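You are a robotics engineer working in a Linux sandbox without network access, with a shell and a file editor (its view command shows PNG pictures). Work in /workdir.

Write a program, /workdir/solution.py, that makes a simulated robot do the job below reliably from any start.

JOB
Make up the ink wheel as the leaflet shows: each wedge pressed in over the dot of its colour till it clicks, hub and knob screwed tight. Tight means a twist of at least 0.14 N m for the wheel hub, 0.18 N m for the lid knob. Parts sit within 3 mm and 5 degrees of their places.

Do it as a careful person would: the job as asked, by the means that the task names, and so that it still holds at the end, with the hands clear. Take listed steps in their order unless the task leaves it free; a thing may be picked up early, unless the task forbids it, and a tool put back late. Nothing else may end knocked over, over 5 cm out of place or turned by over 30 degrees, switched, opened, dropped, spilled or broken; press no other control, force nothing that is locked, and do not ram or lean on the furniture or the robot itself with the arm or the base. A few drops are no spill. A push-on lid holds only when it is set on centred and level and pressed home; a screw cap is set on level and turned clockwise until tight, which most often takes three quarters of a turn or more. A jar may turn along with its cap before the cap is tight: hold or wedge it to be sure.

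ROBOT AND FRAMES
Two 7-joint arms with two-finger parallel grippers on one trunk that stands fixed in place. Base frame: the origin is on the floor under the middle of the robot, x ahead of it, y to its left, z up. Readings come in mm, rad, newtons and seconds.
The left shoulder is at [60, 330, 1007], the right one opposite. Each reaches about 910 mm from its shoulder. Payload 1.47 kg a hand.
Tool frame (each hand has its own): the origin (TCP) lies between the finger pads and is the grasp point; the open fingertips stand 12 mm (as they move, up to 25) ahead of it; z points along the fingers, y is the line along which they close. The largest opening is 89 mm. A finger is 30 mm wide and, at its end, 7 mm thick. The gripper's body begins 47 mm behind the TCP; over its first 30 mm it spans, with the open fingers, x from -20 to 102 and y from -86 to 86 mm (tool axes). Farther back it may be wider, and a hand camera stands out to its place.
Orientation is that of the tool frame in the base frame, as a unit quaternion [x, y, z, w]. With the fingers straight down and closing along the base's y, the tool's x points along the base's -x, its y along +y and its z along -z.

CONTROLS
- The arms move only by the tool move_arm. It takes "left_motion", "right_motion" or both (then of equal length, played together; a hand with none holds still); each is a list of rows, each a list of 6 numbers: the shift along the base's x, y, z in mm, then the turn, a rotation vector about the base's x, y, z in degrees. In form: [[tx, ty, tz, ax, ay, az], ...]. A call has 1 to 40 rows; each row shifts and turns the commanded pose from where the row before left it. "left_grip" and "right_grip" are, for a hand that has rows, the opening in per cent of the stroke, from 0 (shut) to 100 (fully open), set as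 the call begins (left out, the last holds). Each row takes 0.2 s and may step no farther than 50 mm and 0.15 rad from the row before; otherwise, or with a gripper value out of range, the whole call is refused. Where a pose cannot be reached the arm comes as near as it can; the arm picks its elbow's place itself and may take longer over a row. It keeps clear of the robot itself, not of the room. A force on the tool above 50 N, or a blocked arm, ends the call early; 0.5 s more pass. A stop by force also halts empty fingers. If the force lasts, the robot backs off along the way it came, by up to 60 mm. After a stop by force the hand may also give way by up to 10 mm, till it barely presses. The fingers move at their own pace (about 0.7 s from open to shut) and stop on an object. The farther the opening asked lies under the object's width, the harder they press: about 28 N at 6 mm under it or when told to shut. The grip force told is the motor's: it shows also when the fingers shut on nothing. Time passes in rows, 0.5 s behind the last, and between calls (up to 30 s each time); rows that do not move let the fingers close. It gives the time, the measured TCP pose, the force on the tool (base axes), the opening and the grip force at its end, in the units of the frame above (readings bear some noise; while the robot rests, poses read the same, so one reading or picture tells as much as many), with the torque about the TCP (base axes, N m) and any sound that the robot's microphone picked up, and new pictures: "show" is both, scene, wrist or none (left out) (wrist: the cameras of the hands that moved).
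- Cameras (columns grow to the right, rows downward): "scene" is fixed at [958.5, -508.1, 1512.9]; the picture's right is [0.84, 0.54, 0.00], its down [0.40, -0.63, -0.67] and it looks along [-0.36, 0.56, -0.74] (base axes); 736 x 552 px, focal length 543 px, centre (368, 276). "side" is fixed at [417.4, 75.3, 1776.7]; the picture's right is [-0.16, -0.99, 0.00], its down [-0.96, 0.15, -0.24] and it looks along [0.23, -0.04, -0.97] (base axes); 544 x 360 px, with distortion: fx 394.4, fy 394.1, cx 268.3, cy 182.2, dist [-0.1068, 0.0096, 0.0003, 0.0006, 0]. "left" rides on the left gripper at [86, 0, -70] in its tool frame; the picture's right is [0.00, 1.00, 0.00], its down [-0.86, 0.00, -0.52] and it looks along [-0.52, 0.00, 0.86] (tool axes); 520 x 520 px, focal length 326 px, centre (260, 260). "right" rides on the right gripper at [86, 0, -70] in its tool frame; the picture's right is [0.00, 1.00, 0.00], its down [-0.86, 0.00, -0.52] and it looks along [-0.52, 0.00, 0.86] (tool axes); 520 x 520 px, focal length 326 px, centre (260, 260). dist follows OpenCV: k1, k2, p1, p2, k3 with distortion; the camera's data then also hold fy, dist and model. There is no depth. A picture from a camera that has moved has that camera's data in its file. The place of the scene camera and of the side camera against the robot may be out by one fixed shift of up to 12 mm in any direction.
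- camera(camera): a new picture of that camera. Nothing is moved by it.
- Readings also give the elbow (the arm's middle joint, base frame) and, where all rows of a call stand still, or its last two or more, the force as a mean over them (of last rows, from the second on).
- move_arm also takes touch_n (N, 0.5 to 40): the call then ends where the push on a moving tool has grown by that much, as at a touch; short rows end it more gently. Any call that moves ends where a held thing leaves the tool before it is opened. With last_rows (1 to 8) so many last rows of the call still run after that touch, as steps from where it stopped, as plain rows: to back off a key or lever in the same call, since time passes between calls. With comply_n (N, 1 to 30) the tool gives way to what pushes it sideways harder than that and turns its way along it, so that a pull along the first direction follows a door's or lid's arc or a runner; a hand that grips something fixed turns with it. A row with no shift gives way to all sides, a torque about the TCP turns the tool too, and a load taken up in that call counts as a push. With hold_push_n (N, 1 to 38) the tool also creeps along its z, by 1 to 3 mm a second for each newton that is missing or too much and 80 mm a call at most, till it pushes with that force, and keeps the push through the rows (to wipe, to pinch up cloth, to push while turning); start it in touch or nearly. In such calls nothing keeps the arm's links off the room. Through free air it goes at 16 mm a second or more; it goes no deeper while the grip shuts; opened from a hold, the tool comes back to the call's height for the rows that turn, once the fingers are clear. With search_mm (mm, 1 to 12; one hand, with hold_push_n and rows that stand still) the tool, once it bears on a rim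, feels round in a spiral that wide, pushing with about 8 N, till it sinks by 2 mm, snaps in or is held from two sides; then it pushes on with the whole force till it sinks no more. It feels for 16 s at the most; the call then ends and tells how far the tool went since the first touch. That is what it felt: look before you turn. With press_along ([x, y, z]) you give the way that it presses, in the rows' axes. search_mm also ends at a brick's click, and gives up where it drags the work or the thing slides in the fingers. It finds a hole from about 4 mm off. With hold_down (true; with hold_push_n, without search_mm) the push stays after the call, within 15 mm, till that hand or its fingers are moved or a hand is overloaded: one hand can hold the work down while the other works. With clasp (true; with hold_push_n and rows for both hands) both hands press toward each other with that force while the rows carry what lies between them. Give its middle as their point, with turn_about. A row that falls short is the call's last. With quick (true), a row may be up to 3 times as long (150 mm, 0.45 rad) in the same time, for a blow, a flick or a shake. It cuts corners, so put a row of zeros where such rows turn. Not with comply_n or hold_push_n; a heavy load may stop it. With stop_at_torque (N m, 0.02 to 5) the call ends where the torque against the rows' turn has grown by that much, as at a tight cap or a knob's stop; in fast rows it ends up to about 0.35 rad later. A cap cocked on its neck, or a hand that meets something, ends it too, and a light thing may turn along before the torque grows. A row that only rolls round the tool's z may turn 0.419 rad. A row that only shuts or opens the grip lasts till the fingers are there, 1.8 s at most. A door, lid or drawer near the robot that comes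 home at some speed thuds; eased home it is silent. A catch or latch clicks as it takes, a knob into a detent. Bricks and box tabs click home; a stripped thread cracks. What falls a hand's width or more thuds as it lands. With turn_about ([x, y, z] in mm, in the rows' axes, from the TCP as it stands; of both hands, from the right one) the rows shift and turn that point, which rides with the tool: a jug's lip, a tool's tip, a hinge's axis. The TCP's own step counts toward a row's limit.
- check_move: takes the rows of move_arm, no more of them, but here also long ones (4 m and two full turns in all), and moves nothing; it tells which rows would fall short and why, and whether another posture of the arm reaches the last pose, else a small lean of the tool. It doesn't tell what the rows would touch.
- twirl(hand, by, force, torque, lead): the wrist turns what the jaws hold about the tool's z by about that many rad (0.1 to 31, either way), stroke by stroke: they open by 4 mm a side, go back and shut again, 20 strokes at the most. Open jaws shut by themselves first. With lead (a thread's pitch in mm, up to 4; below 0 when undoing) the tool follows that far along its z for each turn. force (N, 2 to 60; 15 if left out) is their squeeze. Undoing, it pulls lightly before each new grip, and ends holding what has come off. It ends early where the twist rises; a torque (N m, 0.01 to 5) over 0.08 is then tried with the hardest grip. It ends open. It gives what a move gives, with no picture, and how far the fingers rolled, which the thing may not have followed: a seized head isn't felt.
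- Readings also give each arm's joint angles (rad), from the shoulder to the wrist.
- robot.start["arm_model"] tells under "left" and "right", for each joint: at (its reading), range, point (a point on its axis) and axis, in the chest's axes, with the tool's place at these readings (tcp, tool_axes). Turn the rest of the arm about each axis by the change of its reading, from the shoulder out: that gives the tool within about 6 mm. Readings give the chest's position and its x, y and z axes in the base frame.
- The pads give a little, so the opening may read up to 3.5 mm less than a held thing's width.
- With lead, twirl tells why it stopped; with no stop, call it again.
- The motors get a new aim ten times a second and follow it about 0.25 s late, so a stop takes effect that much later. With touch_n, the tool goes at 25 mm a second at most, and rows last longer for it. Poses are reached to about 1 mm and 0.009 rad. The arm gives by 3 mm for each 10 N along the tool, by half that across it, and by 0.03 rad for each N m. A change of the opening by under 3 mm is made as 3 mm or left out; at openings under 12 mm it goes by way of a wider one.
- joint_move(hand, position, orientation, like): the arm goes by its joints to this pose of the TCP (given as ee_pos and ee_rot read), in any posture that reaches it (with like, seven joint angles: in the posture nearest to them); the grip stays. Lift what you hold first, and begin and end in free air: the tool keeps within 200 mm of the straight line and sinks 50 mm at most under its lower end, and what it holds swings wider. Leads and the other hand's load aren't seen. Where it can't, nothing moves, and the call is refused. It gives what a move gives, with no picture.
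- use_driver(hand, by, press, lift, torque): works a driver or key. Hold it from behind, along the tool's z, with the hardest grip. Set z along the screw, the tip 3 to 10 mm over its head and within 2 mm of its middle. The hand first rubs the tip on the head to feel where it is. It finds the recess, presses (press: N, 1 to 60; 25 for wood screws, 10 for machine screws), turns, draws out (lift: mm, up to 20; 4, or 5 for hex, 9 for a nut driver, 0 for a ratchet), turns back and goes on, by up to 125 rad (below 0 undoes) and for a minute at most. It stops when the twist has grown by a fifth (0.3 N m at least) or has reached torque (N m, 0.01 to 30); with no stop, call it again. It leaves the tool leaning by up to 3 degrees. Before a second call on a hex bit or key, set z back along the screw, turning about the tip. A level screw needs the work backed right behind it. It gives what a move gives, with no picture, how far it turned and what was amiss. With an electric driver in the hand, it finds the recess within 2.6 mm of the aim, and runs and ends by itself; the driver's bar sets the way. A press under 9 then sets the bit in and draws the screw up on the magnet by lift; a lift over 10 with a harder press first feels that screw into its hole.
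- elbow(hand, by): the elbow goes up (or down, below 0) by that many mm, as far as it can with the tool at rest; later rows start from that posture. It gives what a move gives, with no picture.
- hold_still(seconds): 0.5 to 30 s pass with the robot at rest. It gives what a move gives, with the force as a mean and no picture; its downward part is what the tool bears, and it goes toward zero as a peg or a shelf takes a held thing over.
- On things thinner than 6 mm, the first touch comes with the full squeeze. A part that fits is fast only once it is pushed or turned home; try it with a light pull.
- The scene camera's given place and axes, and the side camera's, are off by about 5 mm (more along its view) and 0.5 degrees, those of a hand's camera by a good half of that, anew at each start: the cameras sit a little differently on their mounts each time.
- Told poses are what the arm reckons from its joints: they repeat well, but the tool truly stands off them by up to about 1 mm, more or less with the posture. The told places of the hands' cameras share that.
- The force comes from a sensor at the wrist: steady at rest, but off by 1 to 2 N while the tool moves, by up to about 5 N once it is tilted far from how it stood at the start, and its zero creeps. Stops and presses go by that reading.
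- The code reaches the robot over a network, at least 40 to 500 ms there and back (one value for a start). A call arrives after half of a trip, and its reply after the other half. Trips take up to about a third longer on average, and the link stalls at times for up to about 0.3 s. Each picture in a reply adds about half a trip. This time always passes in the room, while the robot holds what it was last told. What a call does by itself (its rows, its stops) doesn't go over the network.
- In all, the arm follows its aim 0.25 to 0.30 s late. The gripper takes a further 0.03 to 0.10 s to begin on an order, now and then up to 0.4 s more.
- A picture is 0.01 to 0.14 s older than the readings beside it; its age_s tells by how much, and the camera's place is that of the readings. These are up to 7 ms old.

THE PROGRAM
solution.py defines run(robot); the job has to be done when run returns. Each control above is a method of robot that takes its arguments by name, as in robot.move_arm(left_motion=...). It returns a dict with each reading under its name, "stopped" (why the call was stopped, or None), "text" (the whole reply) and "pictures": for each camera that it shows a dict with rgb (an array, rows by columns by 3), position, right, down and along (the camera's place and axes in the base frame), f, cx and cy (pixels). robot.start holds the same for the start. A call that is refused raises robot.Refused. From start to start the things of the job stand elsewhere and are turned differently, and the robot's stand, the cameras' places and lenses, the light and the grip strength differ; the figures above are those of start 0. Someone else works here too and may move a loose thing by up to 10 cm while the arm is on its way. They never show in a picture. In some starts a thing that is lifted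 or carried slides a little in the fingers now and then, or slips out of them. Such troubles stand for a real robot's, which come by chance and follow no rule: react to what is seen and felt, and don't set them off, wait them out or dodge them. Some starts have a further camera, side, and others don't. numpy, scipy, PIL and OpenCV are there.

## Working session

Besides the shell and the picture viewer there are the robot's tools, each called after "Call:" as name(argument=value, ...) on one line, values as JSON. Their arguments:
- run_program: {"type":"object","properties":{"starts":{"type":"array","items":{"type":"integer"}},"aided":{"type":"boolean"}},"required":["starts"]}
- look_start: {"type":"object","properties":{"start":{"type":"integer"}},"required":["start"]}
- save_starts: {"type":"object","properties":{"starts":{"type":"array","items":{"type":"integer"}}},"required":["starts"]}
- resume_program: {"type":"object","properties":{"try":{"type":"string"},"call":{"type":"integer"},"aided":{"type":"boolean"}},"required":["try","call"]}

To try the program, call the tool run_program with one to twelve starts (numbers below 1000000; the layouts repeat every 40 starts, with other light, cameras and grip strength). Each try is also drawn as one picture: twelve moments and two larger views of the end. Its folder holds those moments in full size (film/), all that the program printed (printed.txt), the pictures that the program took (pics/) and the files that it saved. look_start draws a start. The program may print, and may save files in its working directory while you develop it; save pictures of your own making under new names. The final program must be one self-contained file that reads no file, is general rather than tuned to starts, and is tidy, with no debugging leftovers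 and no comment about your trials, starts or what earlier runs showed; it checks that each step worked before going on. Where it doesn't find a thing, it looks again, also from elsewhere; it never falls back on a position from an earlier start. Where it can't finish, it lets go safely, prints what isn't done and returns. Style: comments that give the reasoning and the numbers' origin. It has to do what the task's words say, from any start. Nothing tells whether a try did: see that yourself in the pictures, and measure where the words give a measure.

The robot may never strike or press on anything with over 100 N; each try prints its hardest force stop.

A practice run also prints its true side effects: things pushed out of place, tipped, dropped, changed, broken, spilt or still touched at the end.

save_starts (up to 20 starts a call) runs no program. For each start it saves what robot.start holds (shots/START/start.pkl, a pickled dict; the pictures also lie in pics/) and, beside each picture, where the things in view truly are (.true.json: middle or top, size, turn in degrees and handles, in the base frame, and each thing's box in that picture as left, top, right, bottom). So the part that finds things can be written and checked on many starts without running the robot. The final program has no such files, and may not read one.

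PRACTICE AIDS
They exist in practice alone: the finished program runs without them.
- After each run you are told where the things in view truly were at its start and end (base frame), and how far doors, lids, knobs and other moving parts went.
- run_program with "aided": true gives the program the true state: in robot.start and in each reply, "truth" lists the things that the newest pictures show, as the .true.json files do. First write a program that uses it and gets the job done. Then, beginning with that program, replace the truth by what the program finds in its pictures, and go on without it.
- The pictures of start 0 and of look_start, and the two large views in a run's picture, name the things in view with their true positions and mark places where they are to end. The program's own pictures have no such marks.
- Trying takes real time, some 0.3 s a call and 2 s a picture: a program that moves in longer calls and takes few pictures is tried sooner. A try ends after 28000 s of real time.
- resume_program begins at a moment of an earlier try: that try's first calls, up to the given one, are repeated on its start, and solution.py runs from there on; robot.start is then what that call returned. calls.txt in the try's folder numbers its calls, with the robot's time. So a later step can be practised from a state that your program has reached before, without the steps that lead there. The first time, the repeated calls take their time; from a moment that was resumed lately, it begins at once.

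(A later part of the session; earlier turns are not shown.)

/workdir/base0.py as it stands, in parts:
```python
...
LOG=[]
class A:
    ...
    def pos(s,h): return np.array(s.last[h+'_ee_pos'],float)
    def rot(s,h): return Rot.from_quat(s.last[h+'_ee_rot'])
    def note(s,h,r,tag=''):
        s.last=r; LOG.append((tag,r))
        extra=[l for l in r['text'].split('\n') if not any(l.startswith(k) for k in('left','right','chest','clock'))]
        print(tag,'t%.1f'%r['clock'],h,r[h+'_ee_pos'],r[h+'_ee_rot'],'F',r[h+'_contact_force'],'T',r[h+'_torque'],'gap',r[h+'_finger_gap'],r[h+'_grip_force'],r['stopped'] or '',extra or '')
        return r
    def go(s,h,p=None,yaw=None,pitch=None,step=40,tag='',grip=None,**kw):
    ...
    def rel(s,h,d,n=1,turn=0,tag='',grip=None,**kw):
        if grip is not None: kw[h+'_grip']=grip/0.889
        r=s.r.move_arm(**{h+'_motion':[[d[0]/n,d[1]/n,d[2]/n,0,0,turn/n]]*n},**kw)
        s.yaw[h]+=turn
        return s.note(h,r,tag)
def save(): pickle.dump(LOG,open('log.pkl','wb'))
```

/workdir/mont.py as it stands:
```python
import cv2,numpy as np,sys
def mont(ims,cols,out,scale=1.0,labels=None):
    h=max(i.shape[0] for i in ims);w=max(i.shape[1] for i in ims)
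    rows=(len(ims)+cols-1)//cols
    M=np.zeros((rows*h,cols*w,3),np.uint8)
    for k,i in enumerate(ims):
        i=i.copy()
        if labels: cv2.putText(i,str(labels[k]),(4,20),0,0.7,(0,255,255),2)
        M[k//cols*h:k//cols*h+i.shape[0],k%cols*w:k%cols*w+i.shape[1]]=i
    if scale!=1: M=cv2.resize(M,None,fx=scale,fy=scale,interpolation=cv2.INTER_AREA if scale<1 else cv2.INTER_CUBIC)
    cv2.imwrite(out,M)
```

```bash
cd /workdir; cat base0.py > solution.py; cat >> solution.py <<'E'
def run(robot):
    a=A(robot)
    h='right'
    import io,contextlib
    a.go('left',[450,330,1000])
    a.go(h,[615,-38,850],-120)
    def steps(d,turn,n,name):
        o=[]
        for k in range(n):
            r=robot.move_arm(right_motion=[[*d,0,0,turn]]); a.last=r
            x=-a.rot(h).as_matrix()[:,0]
            o.append('%.1f,%.1f,%.1f,%.1f'%(*(a.pos(h)-[615,-38,850]),np.degrees(np.arctan2(x[1],x[0]))+120))
        print(name,' | '.join(o))
    steps([0,0,0],0,3,'zero')
    steps([.3,0,0],0,7,'+x'); steps([-.3,0,0],0,7,'-x')
    steps([0,.3,0],0,7,'+y'); steps([0,-.3,0],0,7,'-y')
    steps([0,0,0],.2,7,'+t'); steps([0,0,0],-.2,7,'-t')
    steps([0,0,-3],0,5,'-z'); steps([0,0,3],0,5,'+z'); steps([0,0,-3],0,5,'-z')
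    r=robot.move_arm(right_motion=[[0,0,-1,0,0,0]]*3,touch_n=3); print(r['text'])
    a.last=r
    # hub
    a.go(h,[655.35,-217.75,850],-120,grip=36)
    a.go(h,[655.35,-217.75,800]); a.go(h,[655.35,-217.75,799.5])
    a.rel(h,[0,0,0],1,grip=12,tag='grip',show='wrist')
    a.rel(h,[0,0,30],3)
    a.go(h,[614.63,-36.75,820],step=20); a.go(h,[614.63,-36.75,817],show='wrist')
    r=a.rel(h,[0,0,-14],14,touch_n=4,tag='touch',show='wrist'); print(r['stopped'])
    for k in range(3):
        r=a.rel(h,[0,0,0],4,turn=-40,hold_push_n=6,stop_at_torque=0.15,tag='turn')
    for k in range(4):
        r=a.note(h,robot.twirl(hand=h,by=12.5,force=15,torque=0.2,lead=1.0),'twirl')
        r=robot.camera(camera='right'); print([t for t in r.get('truth',[]) if t['name'] in('wheel hub','round pad holder')])
    save()
E
```

```text
(no output)
```

Call:
run_program(starts=[1], aided=true)

```text
start 1: the program ran to its end; ended at 278 s after 82 calls; force stops 0; side effects: none; picture: runs/005_start1/film.png
truly, at the start (base frame, mm): round pad holder middle [615.0, -38.0, 759.0], turned -96.0 degrees; ink wedge middle [551.0, 262.0, 765.0], turned -100.0 degrees; ink wedge middle [638.0, 221.0, 765.0], turned -55.0 degrees; ink wedge middle [541.0, 137.0, 765.0], turned -10.0 degrees; ink wedge middle [648.0, 341.0, 765.0], turned 20.0 degrees; ink wedge middle [626.0, 104.0, 765.0], turned 65.0 degrees; ink wedge middle [541.0, 203.0, 765.0], turned -70.0 degrees; ink wedge middle [630.0, 282.0, 765.0], turned -40.0 degrees; ink wedge middle [555.0, 328.0, 765.0], turned 5.0 degrees; ink wedge middle [619.0, 159.0, 765.0], turned 50.0 degrees; wheel lid middle [613.0, -343.0, 773.0], turned -89.0 degrees; wheel hub middle [656.0, -219.0, 781.0], turned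 -59.0 degrees; lid knob middle [582.0, -166.0, 764.0], turned 79.0 degrees; ink wedge tray middle [590.0, 230.0, 755.0], turned -95.0 degrees; lid tray middle [612.0, -308.0, 755.0], turned -89.0 degrees
truly, at the end (base frame, mm): round pad holder middle [614.0, -39.0, 759.0], turned 159.0 degrees; ink wedge middle [551.0, 262.0, 765.0], turned -100.0 degrees; ink wedge middle [638.0, 221.0, 765.0], turned -55.0 degrees; ink wedge middle [541.0, 137.0, 765.0], turned -10.0 degrees; ink wedge middle [648.0, 341.0, 765.0], turned 20.0 degrees; ink wedge middle [626.0, 104.0, 765.0], turned 65.0 degrees; ink wedge middle [541.0, 203.0, 765.0], turned -70.0 degrees; ink wedge middle [630.0, 282.0, 765.0], turned -40.0 degrees; ink wedge middle [555.0, 328.0, 765.0], turned 5.0 degrees; ink wedge middle [619.0, 159.0, 765.0], turned 50.0 degrees; wheel lid middle [613.0, -343.0, 773.0], turned -89.0 degrees; wheel hub middle [614.0, -39.0, 786.0], turned -155.0 degrees; lid knob middle [582.0, -166.0, 764.0], turned 79.0 degrees; lid tray middle [612.0, -308.0, 755.0], turned -89.0 degrees; ink wedge tray middle [590.0, 230.0, 755.0], turned -95.0 degrees; ink wheel leaflet middle [930.0, -45.0, 943.0], turned -90.0 degrees
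t hand): the force on the tool changed by as much as was asked; the commanded pose now lies on the row's line, as far along as the tool got"]
stopped in row 14 (right hand): the force on the tool changed by as much as was asked; the commanded pose now lies on the row's line, as far along as the tool got
turn t80.7 right [615.2, -37.0, 806.8] [0.985, 0.174, 0.002, -0.001] F [0.0, 0.1, 5.4] T [-0.02, 0.04, 0.04] gap 21.4 25.0  
turn t82.4 right [615.2, -36.9, 806.7] [0.984, -0.176, 0.0, -0.002] F [0.0, -0.4, 5.3] T [-0.04, 0.04, 0.03] gap 21.4 24.9  
turn t83.9 right [615.3, -36.7, 806.7] [0.867, -0.498, 0.0, -0.001] F [-0.3, -0.6, 5.2] T [0.12, 0.01, 0.02] gap 21.4 24.7  
twirl t132.2 right [615.2, -38.1, 804.8] [0.879, -0.476, -0.004, 0.0] F [-0.1, -0.1, 0.1] T [0.01, -0.02, 0.0] gap 32.4 0.1  ['fingers rolled: 12.497', 'strokes: 6']
[{'name': 'round pad holder', 'centre': [614.0, -39.0, 759.0], 'size': [140.0, 141.0, 19.0], 'yaw': 5.0, 'tilt': 0, 'foot_top_z': [750.0, 769.0]}, {'name': 'wheel hub', 'centre': [614.0, -39.0, 787.0], 'size': [45.0, 45.0, 53.0], 'yaw': -176.0, 'tilt': 0, 'foot_top_z': [761.0, 814.0]}]
twirl t180.6 right [615.1, -37.8, 803.2] [0.893, -0.45, -0.005, 0.0] F [-0.1, -0.3, 0.0] T [0.05, -0.02, 0.0] gap 32.4 0.1  ['fingers rolled: 12.497', 'strokes: 6']
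[{'name': 'round pad holder', 'centre': [615.0, -38.0, 759.0], 'size': [140.0, 141.0, 19.0], 'yaw': 131.0, 'tilt': 0, 'foot_top_z': [750.0, 769.0]}, {'name': 'wheel hub', 'centre': [615.0, -38.0, 786.0], 'size': [45.0, 45.0, 53.0], 'yaw': -173.0, 'tilt': 0, 'foot_top_z': [759.0, 812.0]}]
twirl t229.4 right [614.9, -38.4, 801.1] [0.907, -0.422, -0.007, 0.002] F [-0.1, -0.1, 0.1] T [0.01, -0.02, 0.0] gap 32.4 0.1  ['fingers rolled: 12.497', 'strokes: 6']
[{'name': 'round pad holder', 'centre': [615.0, -38.0, 759.0], 'size': [140.0, 141.0, 19.0], 'yaw': 146.0, 'tilt': 0, 'foot_top_z': [750.0, 769.0]}, {'name': 'wheel hub', 'centre': [615.0, -38.0, 786.0], 'size': [45.0, 45.0, 53.0], 'yaw': -166.0, 'tilt': 0, 'foot_top_z': [759.0, 812.0]}]
twirl t277.3 right [614.9, -39.4, 801.5] [0.918, -0.395, -0.011, 0.002] F [0.0, -0.2, -0.1] T [0.01, 0.0, 0.01] gap 32.4 0.1  ['fingers rolled: 12.497', 'strokes: 6']
[{'name': 'round pad holder', 'centre': [614.0, -39.0, 759.0], 'size': [140.0, 141.0, 19.0], 'yaw': 159.0, 'tilt': 0, 'foot_top_z': [750.0, 769.0]}, {'name': 'wheel hub', 'centre': [614.0, -39.0, 786.0], 'size': [45.0, 45.0, 53.0], 'yaw': -155.0, 'tilt': 0, 'foot_top_z': [759.0, 812.0]}]
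```

```bash
cd /workdir; grep -vE "^(left|chest|clock|right)" runs/005_start1/printed.txt | cut -c1-700
```

```text
 t1.3 left [450.0, 329.9, 1000.1] [0.001, 1.0, -0.001, 0.002] F [-0.1, -0.1, -0.2] T [0.01, 0.0, 0.01] gap 88.9 0.1  
 t5.3 right [613.9, -38.4, 849.3] [0.866, 0.499, -0.001, -0.001] F [-0.5, -0.2, 0.3] T [0.02, -0.06, 0.0] gap 88.9 0.0  
zero -1.3,-0.6,-0.7,0.0 | -1.3,-0.6,-0.7,0.0 | -1.3,-0.5,-0.7,0.0
+x -0.2,-1.3,-0.7,0.0 | -0.2,-1.2,-0.7,0.0 | -0.2,-0.6,-0.7,0.0 | -0.2,-0.8,-0.5,0.0 | 0.8,-1.4,-0.5,0.0 | 0.8,-1.3,-0.5,0.0 | 1.4,-0.4,-0.5,0.0
-x 1.3,-0.5,-0.6,0.0 | 1.4,-0.4,-0.6,0.0 | 0.7,-1.4,-0.6,0.0 | 0.0,-0.6,-0.5,0.0 | 0.1,-0.7,-0.4,0.0 | 0.0,-0.7,-0.4,0.0 | 0.1,-0.7,-0.4,0.0
+y 0.1,-0.7,-0.4,0.0 | -0.9,-0.3,-0.5,0.0 | -0.9,-0.3,-0.5,0.0 | -0.6,0.7,-0.5,0.0 | -0.5,0.7,-0.6,0.0 | -0.5,0.8,-0.5,0.0 | -0.5,0.8,-0.5,0.0
-y -0.5,0.7,-0.5,0.0 | -0.5,0.7,-0.5,0.0 | -0.5,0.7,-0.5,0.0 | -0.5,0.8,-0.6,0.0 | -0.9,0.0,-0.5,0.0 | -0.9,0.0,-0.5,0.0 | -0.9,0.0,-0.5,0.0
+t -0.9,0.0,-0.5,0.0 | 0.0,-0.8,-0.7,0.5 | 0.0,-0.7,-0.6,0.5 | 0.0,-0.7,-0.6,0.5 | 0.0,-0.7,-0.6,1.0 | 0.0,-0.7,-0.7,1.0 | 0.0,-0.8,-0.7,1.5
-t 0.0,-0.7,-0.7,1.5 | -0.1,-0.6,-0.7,1.0 | 0.0,-0.7,-0.7,1.0 | -0.1,-0.6,-0.6,0.5 | 0.0,-0.7,-0.7,0.5 | 0.0,-0.7,-0.7,0.5 | -0.1,-0.6,-0.7,0.0
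-z -0.4,-0.9,-2.7,0.0 | -0.3,-1.2,-6.4,0.0 | -0.3,-1.1,-9.7,0.0 | -0.1,-0.9,-11.8,0.0 | -0.4,-1.2,-15.2,0.0
+z -0.3,-1.0,-12.4,0.0 | -0.7,-1.3,-8.9,0.0 | -0.7,-1.2,-6.0,0.0 | -0.4,-1.4,-3.1,0.0 | -0.9,-1.3,0.0,0.0
-z -0.5,-1.1,-3.8,0.0 | -1.0,-0.4,-5.9,0.0 | -0.2,-1.0,-9.1,0.0 | -0.8,-0.1,-12.1,0.0 | -0.6,-0.6,-15.8,0.0
 t66.0 right [655.8, -216.9, 849.5] [0.866, 0.5, 0.0, 0.003] F [0.0, -0.1, 0.0] T [0.01, -0.01, 0.01] gap 35.5 0.1  
 t67.2 right [655.2, -218.3, 800.3] [0.866, 0.5, 0.001, -0.003] F [-0.2, -0.1, 0.0] T [0.02, -0.02, 0.01] gap 35.5 0.0  
 t68.9 right [655.0, -217.6, 799.2] [0.866, 0.5, 0.0, 0.003] F [0.0, -0.1, 0.1] T [0.01, 0.0, 0.01] gap 35.5 0.0  
grip t70.1 right [654.9, -217.6, 799.4] [0.866, 0.5, 0.0, 0.003] F [-0.1, -0.2, 0.4] T [0.03, -0.02, 0.01] gap 21.4 24.7  
 t71.6 right [654.9, -217.9, 830.1] [0.866, 0.5, 0.0, 0.003] F [0.0, 0.0, -0.2] T [0.0, -0.01, 0.0] gap 21.4 24.2  
 t74.4 right [615.4, -36.8, 819.5] [0.866, 0.5, 0.0, -0.002] F [0.3, 0.1, -0.8] T [0.01, 0.04, 0.01] gap 21.4 24.6  
 t75.3 right [613.6, -37.2, 817.1] [0.866, 0.5, 0.001, -0.002] F [0.0, -0.2, -0.2] T [0.03, 0.0, 0.0] gap 21.4 24.4  
touch t79.0 right [614.8, -36.6, 807.1] [0.866, 0.5, -0.001, 0.002] F [-0.3, -0.2, 0.6] T [-0.01, -0.14, 0.01] gap 21.4 24.7 stopped in row 14 (right hand): the force on the tool changed by as much as was asked; the commanded pose now lies on the row's line, as far along as the tool got ["stopped in row 14 (right hand): the force on the tool changed by as much as was asked; the commanded pose now lies on the row's line, as far along as the tool got"]
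stopped in row 14 (right hand): the force on the tool changed by as much as was asked; the commanded pose now lies on the row's line, as far along as the tool got
turn t80.7 right [615.2, -37.0, 806.8] [0.985, 0.174, 0.002, -0.001] F [0.0, 0.1, 5.4] T [-0.02, 0.04, 0.04] gap 21.4 25.0  
turn t82.4 right [615.2, -36.9, 806.7] [0.984, -0.176, 0.0, -0.002] F [0.0, -0.4, 5.3] T [-0.04, 0.04, 0.03] gap 21.4 24.9  
turn t83.9 right [615.3, -36.7, 806.7] [0.867, -0.498, 0.0, -0.001] F [-0.3, -0.6, 5.2] T [0.12, 0.01, 0.02] gap 21.4 24.7  
twirl t132.2 right [615.2, -38.1, 804.8] [0.879, -0.476, -0.004, 0.0] F [-0.1, -0.1, 0.1] T [0.01, -0.02, 0.0] gap 32.4 0.1  ['fingers rolled: 12.497', 'strokes: 6']
[{'name': 'round pad holder', 'centre': [614.0, -39.0, 759.0], 'size': [140.0, 141.0, 19.0], 'yaw': 5.0, 'tilt': 0, 'foot_top_z': [750.0, 769.0]}, {'name': 'wheel hub', 'centre': [614.0, -39.0, 787.0], 'size': [45.0, 45.0, 53.0], 'yaw': -176.0, 'tilt': 0, 'foot_top_z': [761.0, 814.0]}]
twirl t180.6 right [615.1, -37.8, 803.2] [0.893, -0.45, -0.005, 0.0] F [-0.1, -0.3, 0.0] T [0.05, -0.02, 0.0] gap 32.4 0.1  ['fingers rolled: 12.497', 'strokes: 6']
[{'name': 'round pad holder', 'centre': [615.0, -38.0, 759.0], 'size': [140.0, 141.0, 19.0], 'yaw': 131.0, 'tilt': 0, 'foot_top_z': [750.0, 769.0]}, {'name': 'wheel hub', 'centre': [615.0, -38.0, 786.0], 'size': [45.0, 45.0, 53.0], 'yaw': -173.0, 'tilt': 0, 'foot_top_z': [759.0, 812.0]}]
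twirl t229.4 right [614.9, -38.4, 801.1] [0.907, -0.422, -0.007, 0.002] F [-0.1, -0.1, 0.1] T [0.01, -0.02, 0.0] gap 32.4 0.1  ['fingers rolled: 12.497', 'strokes: 6']
[{'name': 'round pad holder', 'centre': [615.0, -38.0, 759.0], 'size': [140.0, 141.0, 19.0], 'yaw': 146.0, 'tilt': 0, 'foot_top_z': [750.0, 769.0]}, {'name': 'wheel hub', 'centre': [615.0, -38.0, 786.0], 'size': [45.0, 45.0, 53.0], 'yaw': -166.0, 'tilt': 0, 'foot_top_z': [759.0, 812.0]}]
twirl t277.3 right [614.9, -39.4, 801.5] [0.918, -0.395, -0.011, 0.002] F [0.0, -0.2, -0.1] T [0.01, 0.0, 0.01] gap 32.4 0.1  ['fingers rolled: 12.497', 'strokes: 6']
[{'name': 'round pad holder', 'centre': [614.0, -39.0, 759.0], 'size': [140.0, 141.0, 19.0], 'yaw': 159.0, 'tilt': 0, 'foot_top_z': [750.0, 769.0]}, {'name': 'wheel hub', 'centre': [614.0, -39.0, 786.0], 'size': [45.0, 45.0, 53.0], 'yaw': -155.0, 'tilt': 0, 'foot_top_z': [759.0, 812.0]}]
```

```bash
cd /workdir; sed -i 's/r\[.stopped.\] or ..,extra or ..)/[e[:160] for e in extra] or "")/' base0.py; cat base0.py > solution.py; cat >> solution.py <<'E'
def tr(robot,names=('wheel hub','round pad holder')):
    r=robot.camera(camera='right'); print([(t['name'],t['centre'],t['yaw'],t['tilt'],t['foot_top_z']) for t in r.get('truth',[]) if t['name'] in names])
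def run(robot):
    a=A(robot)
    h='right'
    a.go(h,[615,-37.5,802.5],-40)
    a.rel(h,[0,0,0],1,grip=12,tag='grip')
    a.rel(h,[0,0,0],4,hold_push_n=20,tag='push')
    for k in range(12):
        r=a.rel(h,[0,0,0],5,turn=-8,hold_push_n=20,tag='turn')
        if k%4==3: tr(robot)
    save()
E
```

```text
(no output)
```

Call:
resume_program(try="005_start1", call=77, aided=true)

```text
start 1: the program ran to its end; ended at 211 s after 18 calls; force stops 0; side effects: ink hub is still touched; picture: runs/006_start1/film.png
truly, at the start (base frame, mm): round pad holder middle [615.0, -38.0, 759.0], turned -96.0 degrees; ink wedge middle [551.0, 262.0, 765.0], turned -100.0 degrees; ink wedge middle [638.0, 221.0, 765.0], turned -55.0 degrees; ink wedge middle [541.0, 137.0, 765.0], turned -10.0 degrees; ink wedge middle [648.0, 341.0, 765.0], turned 20.0 degrees; ink wedge middle [626.0, 104.0, 765.0], turned 65.0 degrees; ink wedge middle [541.0, 203.0, 765.0], turned -70.0 degrees; ink wedge middle [630.0, 282.0, 765.0], turned -40.0 degrees; ink wedge middle [555.0, 328.0, 765.0], turned 5.0 degrees; ink wedge middle [619.0, 159.0, 765.0], turned 50.0 degrees; wheel lid middle [613.0, -343.0, 773.0], turned -89.0 degrees; wheel hub middle [656.0, -219.0, 781.0], turned -59.0 degrees; lid knob middle [582.0, -166.0, 764.0], turned 79.0 degrees; ink wedge tray middle [590.0, 230.0, 755.0], turned -95.0 degrees; lid tray middle [612.0, -308.0, 755.0], turned -89.0 degrees
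truly, at the end (base frame, mm): round pad holder middle [622.0, -35.0, 759.0], turned 63.0 degrees; ink wedge middle [551.0, 262.0, 765.0], turned -100.0 degrees; ink wedge middle [638.0, 221.0, 765.0], turned -55.0 degrees; ink wedge middle [541.0, 137.0, 765.0], turned -10.0 degrees; ink wedge middle [648.0, 341.0, 765.0], turned 20.0 degrees; ink wedge middle [626.0, 104.0, 765.0], turned 65.0 degrees; ink wedge middle [541.0, 203.0, 765.0], turned -70.0 degrees; ink wedge middle [630.0, 282.0, 765.0], turned -40.0 degrees; ink wedge middle [555.0, 328.0, 765.0], turned 5.0 degrees; ink wedge middle [619.0, 159.0, 765.0], turned 50.0 degrees; wheel lid middle [613.0, -343.0, 773.0], turned -89.0 degrees; wheel hub middle [622.0, -35.0, 786.0], turned 100.0 degrees; lid knob middle [582.0, -166.0, 764.0], turned 79.0 degrees; ink wedge tray middle [590.0, 230.0, 755.0], turned -95.0 degrees; lid tray middle [612.0, -308.0, 755.0], turned -89.0 degrees; ink wheel leaflet middle [930.0, -45.0, 943.0], turned -90.0 degrees
 t186.7 right [614.6, -37.5, 802.8] [0.34, 0.94, -0.001, 0.002] F [-0.7, 0.3, -0.2] T [-0.04, -0.1, 0.01] gap 32.4 0.0 
grip t187.8 right [615.6, -37.1, 802.6] [0.341, 0.94, -0.001, 0.002] F [0.0, -0.1, -0.1] T [0.01, -0.03, 0.01] gap 21.8 25.5 
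push t189.3 right [618.1, -35.4, 802.6] [0.341, 0.94, 0.003, 0.006] F [-5.4, -3.7, 19.3] T [-0.08, 0.15, 0.02] gap 21.8 26.0 
turn t191.0 right [618.7, -35.5, 801.2] [0.405, 0.914, 0.002, 0.003] F [-4.4, -3.9, 20.4] T [-0.09, 0.2, 0.16] gap 21.4 25.3 
turn t192.8 right [618.9, -35.4, 801.2] [0.466, 0.885, 0.003, 0.004] F [-1.3, -1.8, 18.9] T [-0.2, 0.4, 0.22] gap 21.4 25.8 
turn t194.6 right [618.9, -35.4, 801.1] [0.525, 0.851, 0.003, 0.003] F [-3.3, -2.5, 20.5] T [-0.1, 0.19, 0.25] gap 21.4 25.6 
turn t196.3 right [620.0, -34.9, 801.0] [0.581, 0.814, 0.003, 0.003] F [0.2, -1.5, 19.2] T [-0.07, 0.32, 0.38] gap 21.4 25.0 
[('round pad holder', [620.0, -34.0, 759.0], 125.0, 0, [750.0, 769.0]), ('wheel hub', [620.0, -34.0, 786.0], 162.0, 0, [759.0, 812.0])]
turn t198.4 right [620.9, -35.4, 801.1] [0.636, 0.772, 0.005, 0.003] F [1.0, -1.5, 19.9] T [-0.17, 0.25, 0.37] gap 21.4 25.3 
turn t200.1 right [621.1, -35.0, 801.1] [0.689, 0.725, 0.005, 0.002] F [0.4, -1.6, 20.4] T [-0.16, 0.26, 0.43] gap 21.4 25.4 
turn t201.9 right [621.2, -34.8, 801.0] [0.737, 0.676, 0.006, 0.001] F [0.9, -0.4, 19.8] T [-0.18, 0.25, 0.4] gap 21.4 24.8 
turn t203.6 right [621.5, -35.1, 801.0] [0.782, 0.623, 0.006, 0.001] F [0.8, -1.7, 20.1] T [-0.18, 0.25, 0.41] gap 21.4 25.5 
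[('round pad holder', [622.0, -34.0, 759.0], 94.0, 0, [750.0, 769.0]), ('wheel hub', [622.0, -34.0, 786.0], 131.0, 0, [759.0, 812.0])]
turn t205.7 right [621.2, -34.9, 801.0] [0.825, 0.566, 0.007, 0.0] F [0.9, -0.2, 19.5] T [-0.21, 0.24, 0.39] gap 21.4 25.1 
turn t207.4 right [621.2, -35.2, 801.0] [0.862, 0.508, 0.006, 0.001] F [0.7, -1.7, 19.9] T [-0.19, 0.27, 0.43] gap 21.4 25.2 
turn t209.2 right [621.6, -35.2, 801.0] [0.896, 0.444, 0.006, 0.001] F [0.5, -1.4, 19.6] T [-0.19, 0.25, 0.39] gap 21.4 24.5 
turn t210.9 right [621.2, -35.2, 801.2] [0.924, 0.383, 0.006, 0.0] F [-0.1, -2.0, 20.0] T [-0.17, 0.23, 0.41] gap 21.4 25.3 
[('round pad holder', [622.0, -35.0, 759.0], 63.0, 0, [750.0, 769.0]), ('wheel hub', [622.0, -35.0, 786.0], 100.0, 0, [759.0, 812.0])]
```

```bash
cd /workdir; cat base0.py > solution.py; cat >> solution.py <<'E'
def tr(robot,names=('wheel hub','round pad holder','wheel lid','lid knob')):
    r=robot.camera(camera='right'); print([(t['name'][-4:],t['centre'],t['yaw'],t['tilt'],t['foot_top_z']) for t in r.get('truth',[]) if t['name'] in names])
def run(robot):
    a=A(robot)
    h='right'
    a.rel(h,[0,0,0],3,grip=40,tag='open')
    C=np.array([621.5,-34.8,0])
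    a.go(h,a.pos(h)+[0,0,50],show='wrist')
    a.go(h,[612.5,-342.5,850],-120,grip=45)
    a.go(h,[612.5,-342.5,804.5])
    a.rel(h,[0,0,0],1,grip=20,tag='grip',show='wrist')
    a.rel(h,[0,0,65],4)
    a.go(h,C+[0,0,870],step=20); a.go(h,C+[0,0,845],step=10,show='wrist')
    a.rel(h,[0,0,-40],30,touch_n=4,tag='touch',show='wrist'); tr(robot)
    a.rel(h,[0,0,0],4,hold_push_n=6,search_mm=3,tag='search'); tr(robot)
    a.rel(h,[0,0,0],3,grip=45,tag='open')
    a.rel(h,[0,0,30],3,show='wrist'); tr(robot)
    a.go(h,[581.5,-165,850],-30)
    a.go(h,[581.5,-165,786])
    a.rel(h,[0,0,0],1,grip=20,tag='grip',show='wrist')
    a.rel(h,[0,0,65],4)
    a.go(h,C+[0,0,851],step=20,show='wrist')
    a.rel(h,[0,0,-20],20,touch_n=4,tag='touch',show='wrist'); tr(robot)
    a.rel(h,[0,0,0],4,hold_push_n=6,search_mm=3,tag='search'); tr(robot)
    for k in range(8):
        r=a.rel(h,[0,0,0],14,turn=-270,hold_push_n=8,stop_at_torque=0.1,tag='turn'); tr(robot)
        if r['stopped']: break
        a.rel(h,[0,0,0],2,grip=38,tag='open')
        a.rel(h,[0,0,0],12,turn=270)
        a.rel(h,[0,0,0],1,grip=20,tag='grip')
    save()
E
```

```text
(no output)
```

Call:
resume_program(try="006_start1", call=95, aided=true)

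```text
start 1: the program ran to its end; ended at 296 s after 31 calls; force stops 0; side effects: ink lid is still touched; picture: runs/007_start1/film.png
truly, at the start (base frame, mm): round pad holder middle [615.0, -38.0, 759.0], turned -96.0 degrees; ink wedge middle [551.0, 262.0, 765.0], turned -100.0 degrees; ink wedge middle [638.0, 221.0, 765.0], turned -55.0 degrees; ink wedge middle [541.0, 137.0, 765.0], turned -10.0 degrees; ink wedge middle [648.0, 341.0, 765.0], turned 20.0 degrees; ink wedge middle [626.0, 104.0, 765.0], turned 65.0 degrees; ink wedge middle [541.0, 203.0, 765.0], turned -70.0 degrees; ink wedge middle [630.0, 282.0, 765.0], turned -40.0 degrees; ink wedge middle [555.0, 328.0, 765.0], turned 5.0 degrees; ink wedge middle [619.0, 159.0, 765.0], turned 50.0 degrees; wheel lid middle [613.0, -343.0, 773.0], turned -89.0 degrees; wheel hub middle [656.0, -219.0, 781.0], turned -59.0 degrees; lid knob middle [582.0, -166.0, 764.0], turned 79.0 degrees; ink wedge tray middle [590.0, 230.0, 755.0], turned -95.0 degrees; lid tray middle [612.0, -308.0, 755.0], turned -89.0 degrees
truly, at the end (base frame, mm): round pad holder middle [587.0, -41.0, 759.0], turned 107.0 degrees; ink wedge middle [550.0, 264.0, 765.0], turned -100.0 degrees; ink wedge middle [638.0, 224.0, 765.0], turned -55.0 degrees; ink wedge middle [541.0, 140.0, 765.0], turned -10.0 degrees; ink wedge middle [647.0, 345.0, 765.0], turned 20.0 degrees; ink wedge middle [626.0, 107.0, 765.0], turned 65.0 degrees; ink wedge middle [540.0, 206.0, 765.0], turned -70.0 degrees; ink wedge middle [630.0, 285.0, 765.0], turned -40.0 degrees; ink wedge middle [554.0, 332.0, 765.0], turned 5.0 degrees; ink wedge middle [619.0, 163.0, 765.0], turned 50.0 degrees; wheel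 lid middle [587.0, -41.0, 784.0], turned 27.0 degrees; wheel hub middle [587.0, -41.0, 786.0], turned 144.0 degrees; lid knob middle [606.0, -73.0, 798.0], turned -53.0 degrees; lid tray middle [612.0, -308.0, 755.0], turned -89.0 degrees; ink wedge tray middle [590.0, 233.0, 755.0], turned -95.0 degrees; ink wheel leaflet middle [930.0, -45.0, 943.0], turned -90.0 degrees
850.9] [0.259, 0.966, -0.002, -0.003] F [-0.2, -0.3, -0.2] T [0.02, -0.04, 0.0] gap 27.3 27.5 
 t266.0 right [621.8, -35.0, 851.7] [0.26, 0.966, 0.001, 0.003] F [-0.2, -0.2, -0.2] T [0.02, -0.06, 0.01] gap 27.3 27.1 
touch t269.1 right [621.5, -34.2, 844.2] [0.26, 0.966, 0.001, 0.002] F [-0.1, -0.1, 0.4] T [0.0, -0.03, 0.0] gap 27.3 27.1 ["stopped in row 12 (right hand): the force on the tool changed by as much as was asked; the commanded pose now lies on the row's line, as far along as the tool g"]
[('lder', [622.0, -31.0, 759.0], 59.0, 0, [750.0, 769.0]), (' lid', [622.0, -30.0, 783.0], -90.0, 0, [766.0, 801.0]), (' hub', [622.0, -31.0, 786.0], 96.0, 0, [759.0, 812.0]), ('knob', [621.0, -34.0, 821.0], 79.0, 1, [812.0, 830.0])]
search t278.4 right [623.5, -37.4, 837.4] [0.259, 0.966, 0.005, -0.001] F [-0.8, 0.0, 0.9] T [0.02, -0.05, 0.0] gap 27.3 26.9 ['the right tool went since the first touch: [1.8, -3.2, -6.5]', 'stopped in row 4 (right hand): it sank and bears again, or is held from two sides; the commanded pose is now the measured one']
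[('lder', [625.0, -19.0, 759.0], 59.0, 0, [750.0, 769.0]), (' lid', [625.0, -19.0, 783.0], -90.0, 0, [766.0, 801.0]), (' hub', [625.0, -19.0, 786.0], 96.0, 0, [759.0, 812.0]), ('knob', [623.0, -37.0, 814.0], 78.0, 3, [804.0, 824.0])]
turn t284.3 right [624.8, -34.9, 826.2] [-0.499, 0.866, 0.002, 0.003] F [-1.2, 2.4, 8.2] T [0.09, -0.22, 0.06] gap 27.3 26.3 
[('lder', [653.0, -25.0, 759.0], 50.0, 0, [750.0, 769.0]), (' lid', [654.0, -25.0, 784.0], -103.0, 1, [764.0, 803.0]), (' hub', [653.0, -25.0, 786.0], 87.0, 0, [759.0, 812.0]), ('knob', [625.0, -35.0, 804.0], 167.0, 5, [793.0, 814.0])]
open t286.4 right [624.6, -35.2, 826.2] [-0.498, 0.867, 0.001, 0.002] F [-0.3, 0.0, -0.1] T [-0.01, -0.05, 0.01] gap 38.2 0.1 
 t289.6 right [624.2, -35.9, 825.4] [0.256, 0.967, 0.004, 0.002] F [-1.7, 0.0, 6.5] T [-0.13, 0.08, -0.05] gap 38.6 0.7 
grip t290.9 right [625.1, -36.3, 826.4] [0.258, 0.966, 0.004, 0.004] F [-1.4, -1.5, 8.3] T [-0.14, 0.06, -0.01] gap 20.3 1.1 
turn t295.5 right [626.1, -39.5, 814.9] [0.885, -0.465, 0.0, 0.005] F [-0.5, 0.5, 1.0] T [0.03, 0.0, 0.0] gap 20.3 0.0 ['stopped in row 12 (right hand): the torque grew by the amount asked; the commanded pose is now the measured one']
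[('lder', [587.0, -41.0, 759.0], 107.0, 0, [750.0, 769.0]), (' lid', [587.0, -41.0, 784.0], 27.0, 3, [762.0, 806.0]), (' hub', [587.0, -41.0, 786.0], 144.0, 0, [759.0, 812.0]), ('knob', [606.0, -73.0, 798.0], -53.0, 3, [789.0, 808.0])]
```

```bash
cd /workdir; head -24 runs/007_start1/printed.txt | cut -c1-330;  python3 -c "
from mont import *
import glob
fs=sorted(glob.glob('runs/007_start1/pics/*right.png'))
print(len(fs))
fs=fs[-16:-1]
L=lambda f:cv2.convertScaleAbs(cv2.imread(f),alpha=1.2)
mont([L(f) for f in fs],5,'v/a.png',0.72,[f.split('/')[-1] for f in fs])"
```

```text
open t213.2 right [621.2, -35.3, 800.5] [0.924, 0.382, 0.004, 0.001] F [-0.1, -0.2, -0.1] T [0.02, -0.02, 0.01] gap 39.8 0.0 
 t214.4 right [614.9, -38.1, 832.7] [0.926, 0.378, -0.006, -0.001] F [-0.8, -0.3, -0.4] T [0.02, -0.09, 0.01] gap 39.8 0.1 
 t217.7 right [613.3, -340.0, 851.3] [0.866, 0.499, 0.002, 0.001] F [-0.3, -0.2, -0.1] T [0.01, -0.05, 0.0] gap 44.5 0.0 
 t219.6 right [612.5, -344.0, 804.3] [0.867, 0.498, 0.0, -0.001] F [-0.1, -0.1, -0.1] T [0.01, -0.01, 0.01] gap 44.5 0.1 
grip t220.9 right [612.6, -344.0, 804.3] [0.866, 0.499, 0.0, 0.0] F [0.1, -0.1, -0.1] T [-0.01, -0.08, 0.01] gap 30.0 26.9 
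 t222.6 right [612.0, -343.9, 868.5] [0.867, 0.498, -0.001, -0.002] F [-0.2, 0.1, -0.8] T [-0.02, -0.05, 0.01] gap 30.0 26.6 
 t226.5 right [621.8, -35.5, 870.6] [0.865, 0.501, 0.001, 0.002] F [0.2, -0.4, -0.9] T [0.04, 0.03, 0.01] gap 30.0 26.6 
 t227.8 right [621.7, -34.4, 845.4] [0.865, 0.502, 0.0, -0.002] F [-0.1, -0.2, -0.7] T [0.01, -0.03, 0.0] gap 30.0 26.3 
touch t230.3 right [622.0, -34.6, 839.3] [0.865, 0.502, 0.0, -0.002] F [-0.2, -0.1, -0.7] T [0.0, -0.03, 0.0] gap 30.0 26.8 ["stopped in row 8 (right hand): the force on the tool changed by as much as was asked; the commanded pose now lies on the row's line, as far along as the tool go"]
[('lder', [622.0, -34.0, 759.0], 63.0, 0, [750.0, 769.0]), (' lid', [622.0, -34.0, 807.0], -89.0, 0, [789.0, 825.0]), (' hub', [622.0, -34.0, 786.0], 100.0, 0, [759.0, 812.0]), ('knob', [582.0, -166.0, 764.0], 79.0, 0, [755.0, 773.0])]
search t249.7 right [621.8, -30.6, 815.5] [0.87, 0.492, -0.001, -0.002] F [-2.6, -0.7, 6.1] T [0.03, -0.01, 0.02] gap 30.0 26.7 ['the right tool went since the first touch: [-0.1, 3.2, 0.0]']
[('lder', [622.0, -31.0, 759.0], 59.0, 0, [750.0, 769.0]), (' lid', [623.0, -30.0, 783.0], -90.0, 0, [766.0, 801.0]), (' hub', [622.0, -31.0, 786.0], 96.0, 0, [759.0, 812.0]), ('knob', [582.0, -166.0, 764.0], 79.0, 0, [755.0, 773.0])]
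open t252.8 right [621.7, -30.7, 815.5] [0.871, 0.492, -0.001, 0.0] F [-0.1, -0.3, -0.1] T [0.04, -0.03, 0.0] gap 45.2 0.0 
 t254.2 right [622.9, -31.1, 844.0] [0.867, 0.499, -0.001, 0.0] F [-0.2, -0.1, -0.1] T [0.01, -0.04, 0.0] gap 45.2 0.1 
[('lder', [622.0, -31.0, 759.0], 59.0, 0, [750.0, 769.0]), (' lid', [622.0, -30.0, 783.0], -90.0, 0, [766.0, 801.0]), (' hub', [622.0, -31.0, 786.0], 96.0, 0, [759.0, 812.0]), ('knob', [582.0, -166.0, 764.0], 79.0, 0, [755.0, 773.0])]
 t257.8 right [582.2, -165.0, 849.0] [0.257, 0.966, 0.001, 0.002] F [-0.2, -0.5, 0.3] T [0.05, -0.04, 0.0] gap 45.2 0.0 
 t259.7 right [581.9, -166.1, 786.7] [0.259, 0.966, -0.002, -0.003] F [-0.2, -0.3, 0.0] T [0.03, -0.03, 0.01] gap 45.2 0.0 
grip t262.2 right [581.9, -165.1, 786.9] [0.259, 0.966, -0.002, -0.002] F [0.4, -0.5, 1.7] T [-0.03, -0.05, 0.01] gap 27.3 27.4 
 t263.8 right [581.3, -165.6, 850.9] [0.259, 0.966, -0.002, -0.003] F [-0.2, -0.3, -0.2] T [0.02, -0.04, 0.0] gap 27.3 27.5 
 t266.0 right [621.8, -35.0, 851.7] [0.26, 0.966, 0.001, 0.003] F [-0.2, -0.2, -0.2] T [0.02, -0.06, 0.01] gap 27.3 27.1 
touch t269.1 right [621.5, -34.2, 844.2] [0.26, 0.966, 0.001, 0.002] F [-0.1, -0.1, 0.4] T [0.0, -0.03, 0.0] gap 27.3 27.1 ["stopped in row 12 (right hand): the force on the tool changed by as much as was asked; the commanded pose now lies on the row's line, as far along as the tool g"]
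[('lder', [622.0, -31.0, 759.0], 59.0, 0, [750.0, 769.0]), (' lid', [622.0, -30.0, 783.0], -90.0, 0, [766.0, 801.0]), (' hub', [622.0, -31.0, 786.0], 96.0, 0, [759.0, 812.0]), ('knob', [621.0, -34.0, 821.0], 79.0, 1, [812.0, 830.0])]
search t278.4 right [623.5, -37.4, 837.4] [0.259, 0.966, 0.005, -0.001] F [-0.8, 0.0, 0.9] T [0.02, -0.05, 0.0] gap 27.3 26.9 ['the right tool went since the first touch: [1.8, -3.2, -6.5]', 'stopped in row 4 (right hand): it sank and bears again, or is held from two sides; the commanded pose is now the measured one']
[('lder', [625.0, -19.0, 759.0], 59.0, 0, [750.0, 769.0]), (' lid', [625.0, -19.0, 783.0], -90.0, 0, [766.0, 801.0]), (' hub', [625.0, -19.0, 786.0], 96.0, 0, [759.0, 812.0]), ('knob', [623.0, -37.0, 814.0], 78.0, 3, [804.0, 824.0])]
16
```

View /workdir/v/a.png

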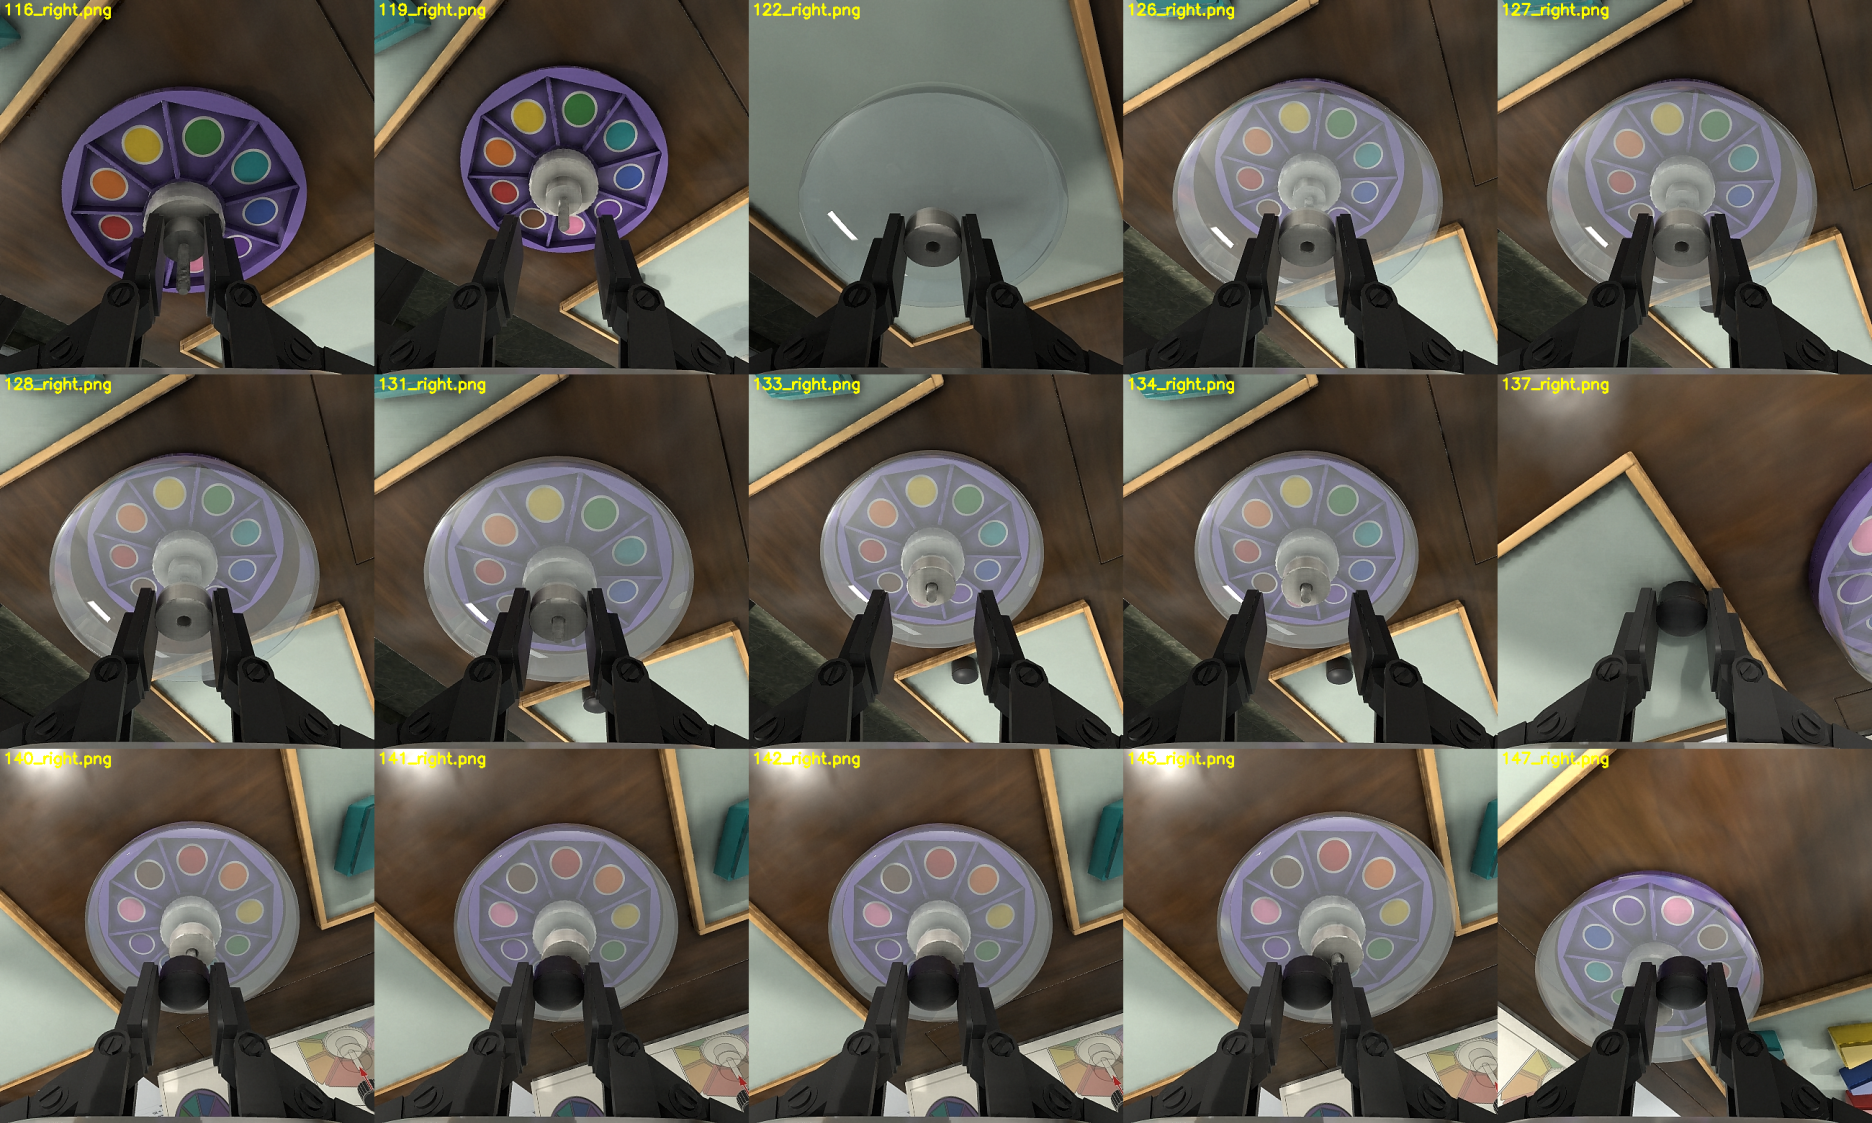

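```bash
cd /workdir; cat base0.py > solution.py; cat >> solution.py <<'E'
def run(robot):
    a=A(robot)
    h='right'
    a.go('left',[450,330,1000])
    a.go(h,[615,-38,850],-120)
    def steps(d,turn,n,name,**kw):
        print(name)
        for k in range(n):
            r=robot.move_arm(right_motion=[[*d,0,0,turn]],**kw); a.last=r; LOG.append((name,r))
            print('  ',np.round(a.pos(h)-[615,-38,850],1),r['right_joint angles'])
    steps([.3,0,0],0,8,'+x'); steps([-.3,0,0],0,8,'-x')
    steps([0,0,-1],0,8,'-z')
    steps([.3,0,0],0,8,'+x touch',touch_n=5)
    steps([.3,0,0],0,8,'+x comply',comply_n=5)
    steps([.3,0,0],0,8,'+x torque',stop_at_torque=1)
    print(robot.check_move(right_motion=[[0,0,-1,0,0,0]])['text'])
    print(robot.check_move(right_motion=[[300,0,-1,0,0,0]]))
    save()
E
```

```text
(no output)
```

Call:
run_program(starts=[1], aided=true)

```text
start 1: the program ran to its end; ended at 52 s after 52 calls; force stops 0; side effects: none; picture: runs/008_start1/film.png
truly, at the start (base frame, mm): round pad holder middle [615.0, -38.0, 759.0], turned -96.0 degrees; ink wedge middle [551.0, 262.0, 765.0], turned -100.0 degrees; ink wedge middle [638.0, 221.0, 765.0], turned -55.0 degrees; ink wedge middle [541.0, 137.0, 765.0], turned -10.0 degrees; ink wedge middle [648.0, 341.0, 765.0], turned 20.0 degrees; ink wedge middle [626.0, 104.0, 765.0], turned 65.0 degrees; ink wedge middle [541.0, 203.0, 765.0], turned -70.0 degrees; ink wedge middle [630.0, 282.0, 765.0], turned -40.0 degrees; ink wedge middle [555.0, 328.0, 765.0], turned 5.0 degrees; ink wedge middle [619.0, 159.0, 765.0], turned 50.0 degrees; wheel lid middle [613.0, -343.0, 773.0], turned -89.0 degrees; wheel hub middle [656.0, -219.0, 781.0], turned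 -59.0 degrees; lid knob middle [582.0, -166.0, 764.0], turned 79.0 degrees; ink wedge tray middle [590.0, 230.0, 755.0], turned -95.0 degrees; lid tray middle [612.0, -308.0, 755.0], turned -89.0 degrees
truly, at the end (base frame, mm): round pad holder middle [615.0, -38.0, 759.0], turned -96.0 degrees; ink wedge middle [551.0, 262.0, 765.0], turned -100.0 degrees; ink wedge middle [638.0, 221.0, 765.0], turned -55.0 degrees; ink wedge middle [541.0, 137.0, 765.0], turned -10.0 degrees; ink wedge middle [648.0, 341.0, 765.0], turned 20.0 degrees; ink wedge middle [626.0, 104.0, 765.0], turned 65.0 degrees; ink wedge middle [541.0, 203.0, 765.0], turned -70.0 degrees; ink wedge middle [630.0, 282.0, 765.0], turned -40.0 degrees; ink wedge middle [555.0, 328.0, 765.0], turned 5.0 degrees; ink wedge middle [619.0, 159.0, 765.0], turned 50.0 degrees; wheel lid middle [613.0, -343.0, 773.0], turned -89.0 degrees; wheel hub middle [656.0, -219.0, 781.0], turned -59.0 degrees; lid knob middle [582.0, -166.0, 764.0], turned 79.0 degrees; lid tray middle [612.0, -308.0, 755.0], turned -89.0 degrees; ink wedge tray middle [590.0, 230.0, 755.0], turned -95.0 degrees; ink wheel leaflet middle [930.0, -45.0, 943.0], turned -90.0 degrees
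 mm and 0.0 rad; no clear posture reaches the last pose from here)', 'right hand would fall short': 'row 1 (row 1: the arm is stretched; short by 204.0 mm and 0.0 rad; no clear posture reaches the last pose from here)', 'truth': [{'name': 'round pad holder', 'centre': [615.0, -38.0, 759.0], 'size': [140.0, 141.0, 19.0], 'yaw': -96.0, 'tilt': 0, 'foot_top_z': [750.0, 769.0]}, {'name': 'ink wedge', 'centre': [551.0, 262.0, 765.0], 'size': [42.0, 38.0, 20.0], 'yaw': -100.0, 'tilt': 0, 'foot_top_z': [755.0, 775.0]}, {'name': 'ink wedge', 'centre': [638.0, 221.0, 765.0], 'size': [46.0, 47.0, 20.0], 'yaw': -55.0, 'tilt': 0, 'foot_top_z': [755.0, 775.0]}, {'name': 'ink wedge', 'centre': [541.0, 137.0, 765.0], 'size': [42.0, 41.0, 20.0], 'yaw': -10.0, 'tilt': 0, 'foot_top_z': [755.0, 775.0]}, {'name': 'ink wedge', 'centre': [648.0, 341.0, 765.0], 'size': [47.0, 43.0, 20.0], 'yaw': 20.0, 'tilt': 0, 'foot_top_z': [755.0, 775.0]}, {'name': 'ink wedge', 'centre': [626.0, 104.0, 765.0], 'size': [39.0, 45.0, 20.0], 'yaw': 65.0, 'tilt': 0, 'foot_top_z': [755.0, 775.0]}, {'name': 'ink wedge', 'centre': [541.0, 203.0, 765.0], 'size': [39.0, 45.0, 20.0], 'yaw': -70.0, 'tilt': 0, 'foot_top_z': [755.0, 775.0]}, {'name': 'ink wedge', 'centre': [630.0, 282.0, 765.0], 'size': [47.0, 43.0, 20.0], 'yaw': -40.0, 'tilt': 0, 'foot_top_z': [755.0, 775.0]}, {'name': 'ink wedge', 'centre': [555.0, 328.0, 765.0], 'size': [42.0, 41.0, 20.0], 'yaw': 5.0, 'tilt': 0, 'foot_top_z': [755.0, 775.0]}, {'name': 'ink wedge', 'centre': [619.0, 159.0, 765.0], 'size': [46.0, 47.0, 20.0], 'yaw': 50.0, 'tilt': 0, 'foot_top_z': [755.0, 775.0]}, {'name': 'wheel lid', 'centre': [613.0, -343.0, 773.0], 'size': [145.0, 143.0, 35.0], 'yaw': -89.0, 'tilt': 0, 'foot_top_z': [755.0, 790.0]}, {'name': 'wheel hub', 'centre': [656.0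, -219.0, 781.0], 'size': [45.0, 45.0, 53.0], 'yaw': -59.0, 'tilt': 0, 'foot_top_z': [755.0, 808.0]}, {'name': 'lid knob', 'centre': [582.0, -166.0, 764.0], 'size': [28.0, 28.0, 18.0], 'yaw': 79.0, 'tilt': 0, 'foot_top_z': [755.0, 773.0]}, {'name': 'lid tray', 'centre': [612.0, -308.0, 755.0], 'size': [330.0, 210.0, 10.0], 'yaw': -89.0, 'tilt': 0, 'foot_top_z': [750.0, 760.0]}, {'name': 'ink wedge tray', 'centre': [590.0, 230.0, 755.0], 'size': [330.0, 210.0, 10.0], 'yaw': -95.0, 'tilt': 0, 'foot_top_z': [750.0, 760.0]}, {'name': 'ink wheel leaflet', 'centre': [930.0, -45.0, 943.0], 'size': [270.0, 263.0, 387.0], 'yaw': -90.0, 'tilt': 0, 'foot_top_z': [750.0, 1137.0]}], 'pictures': {}}
```

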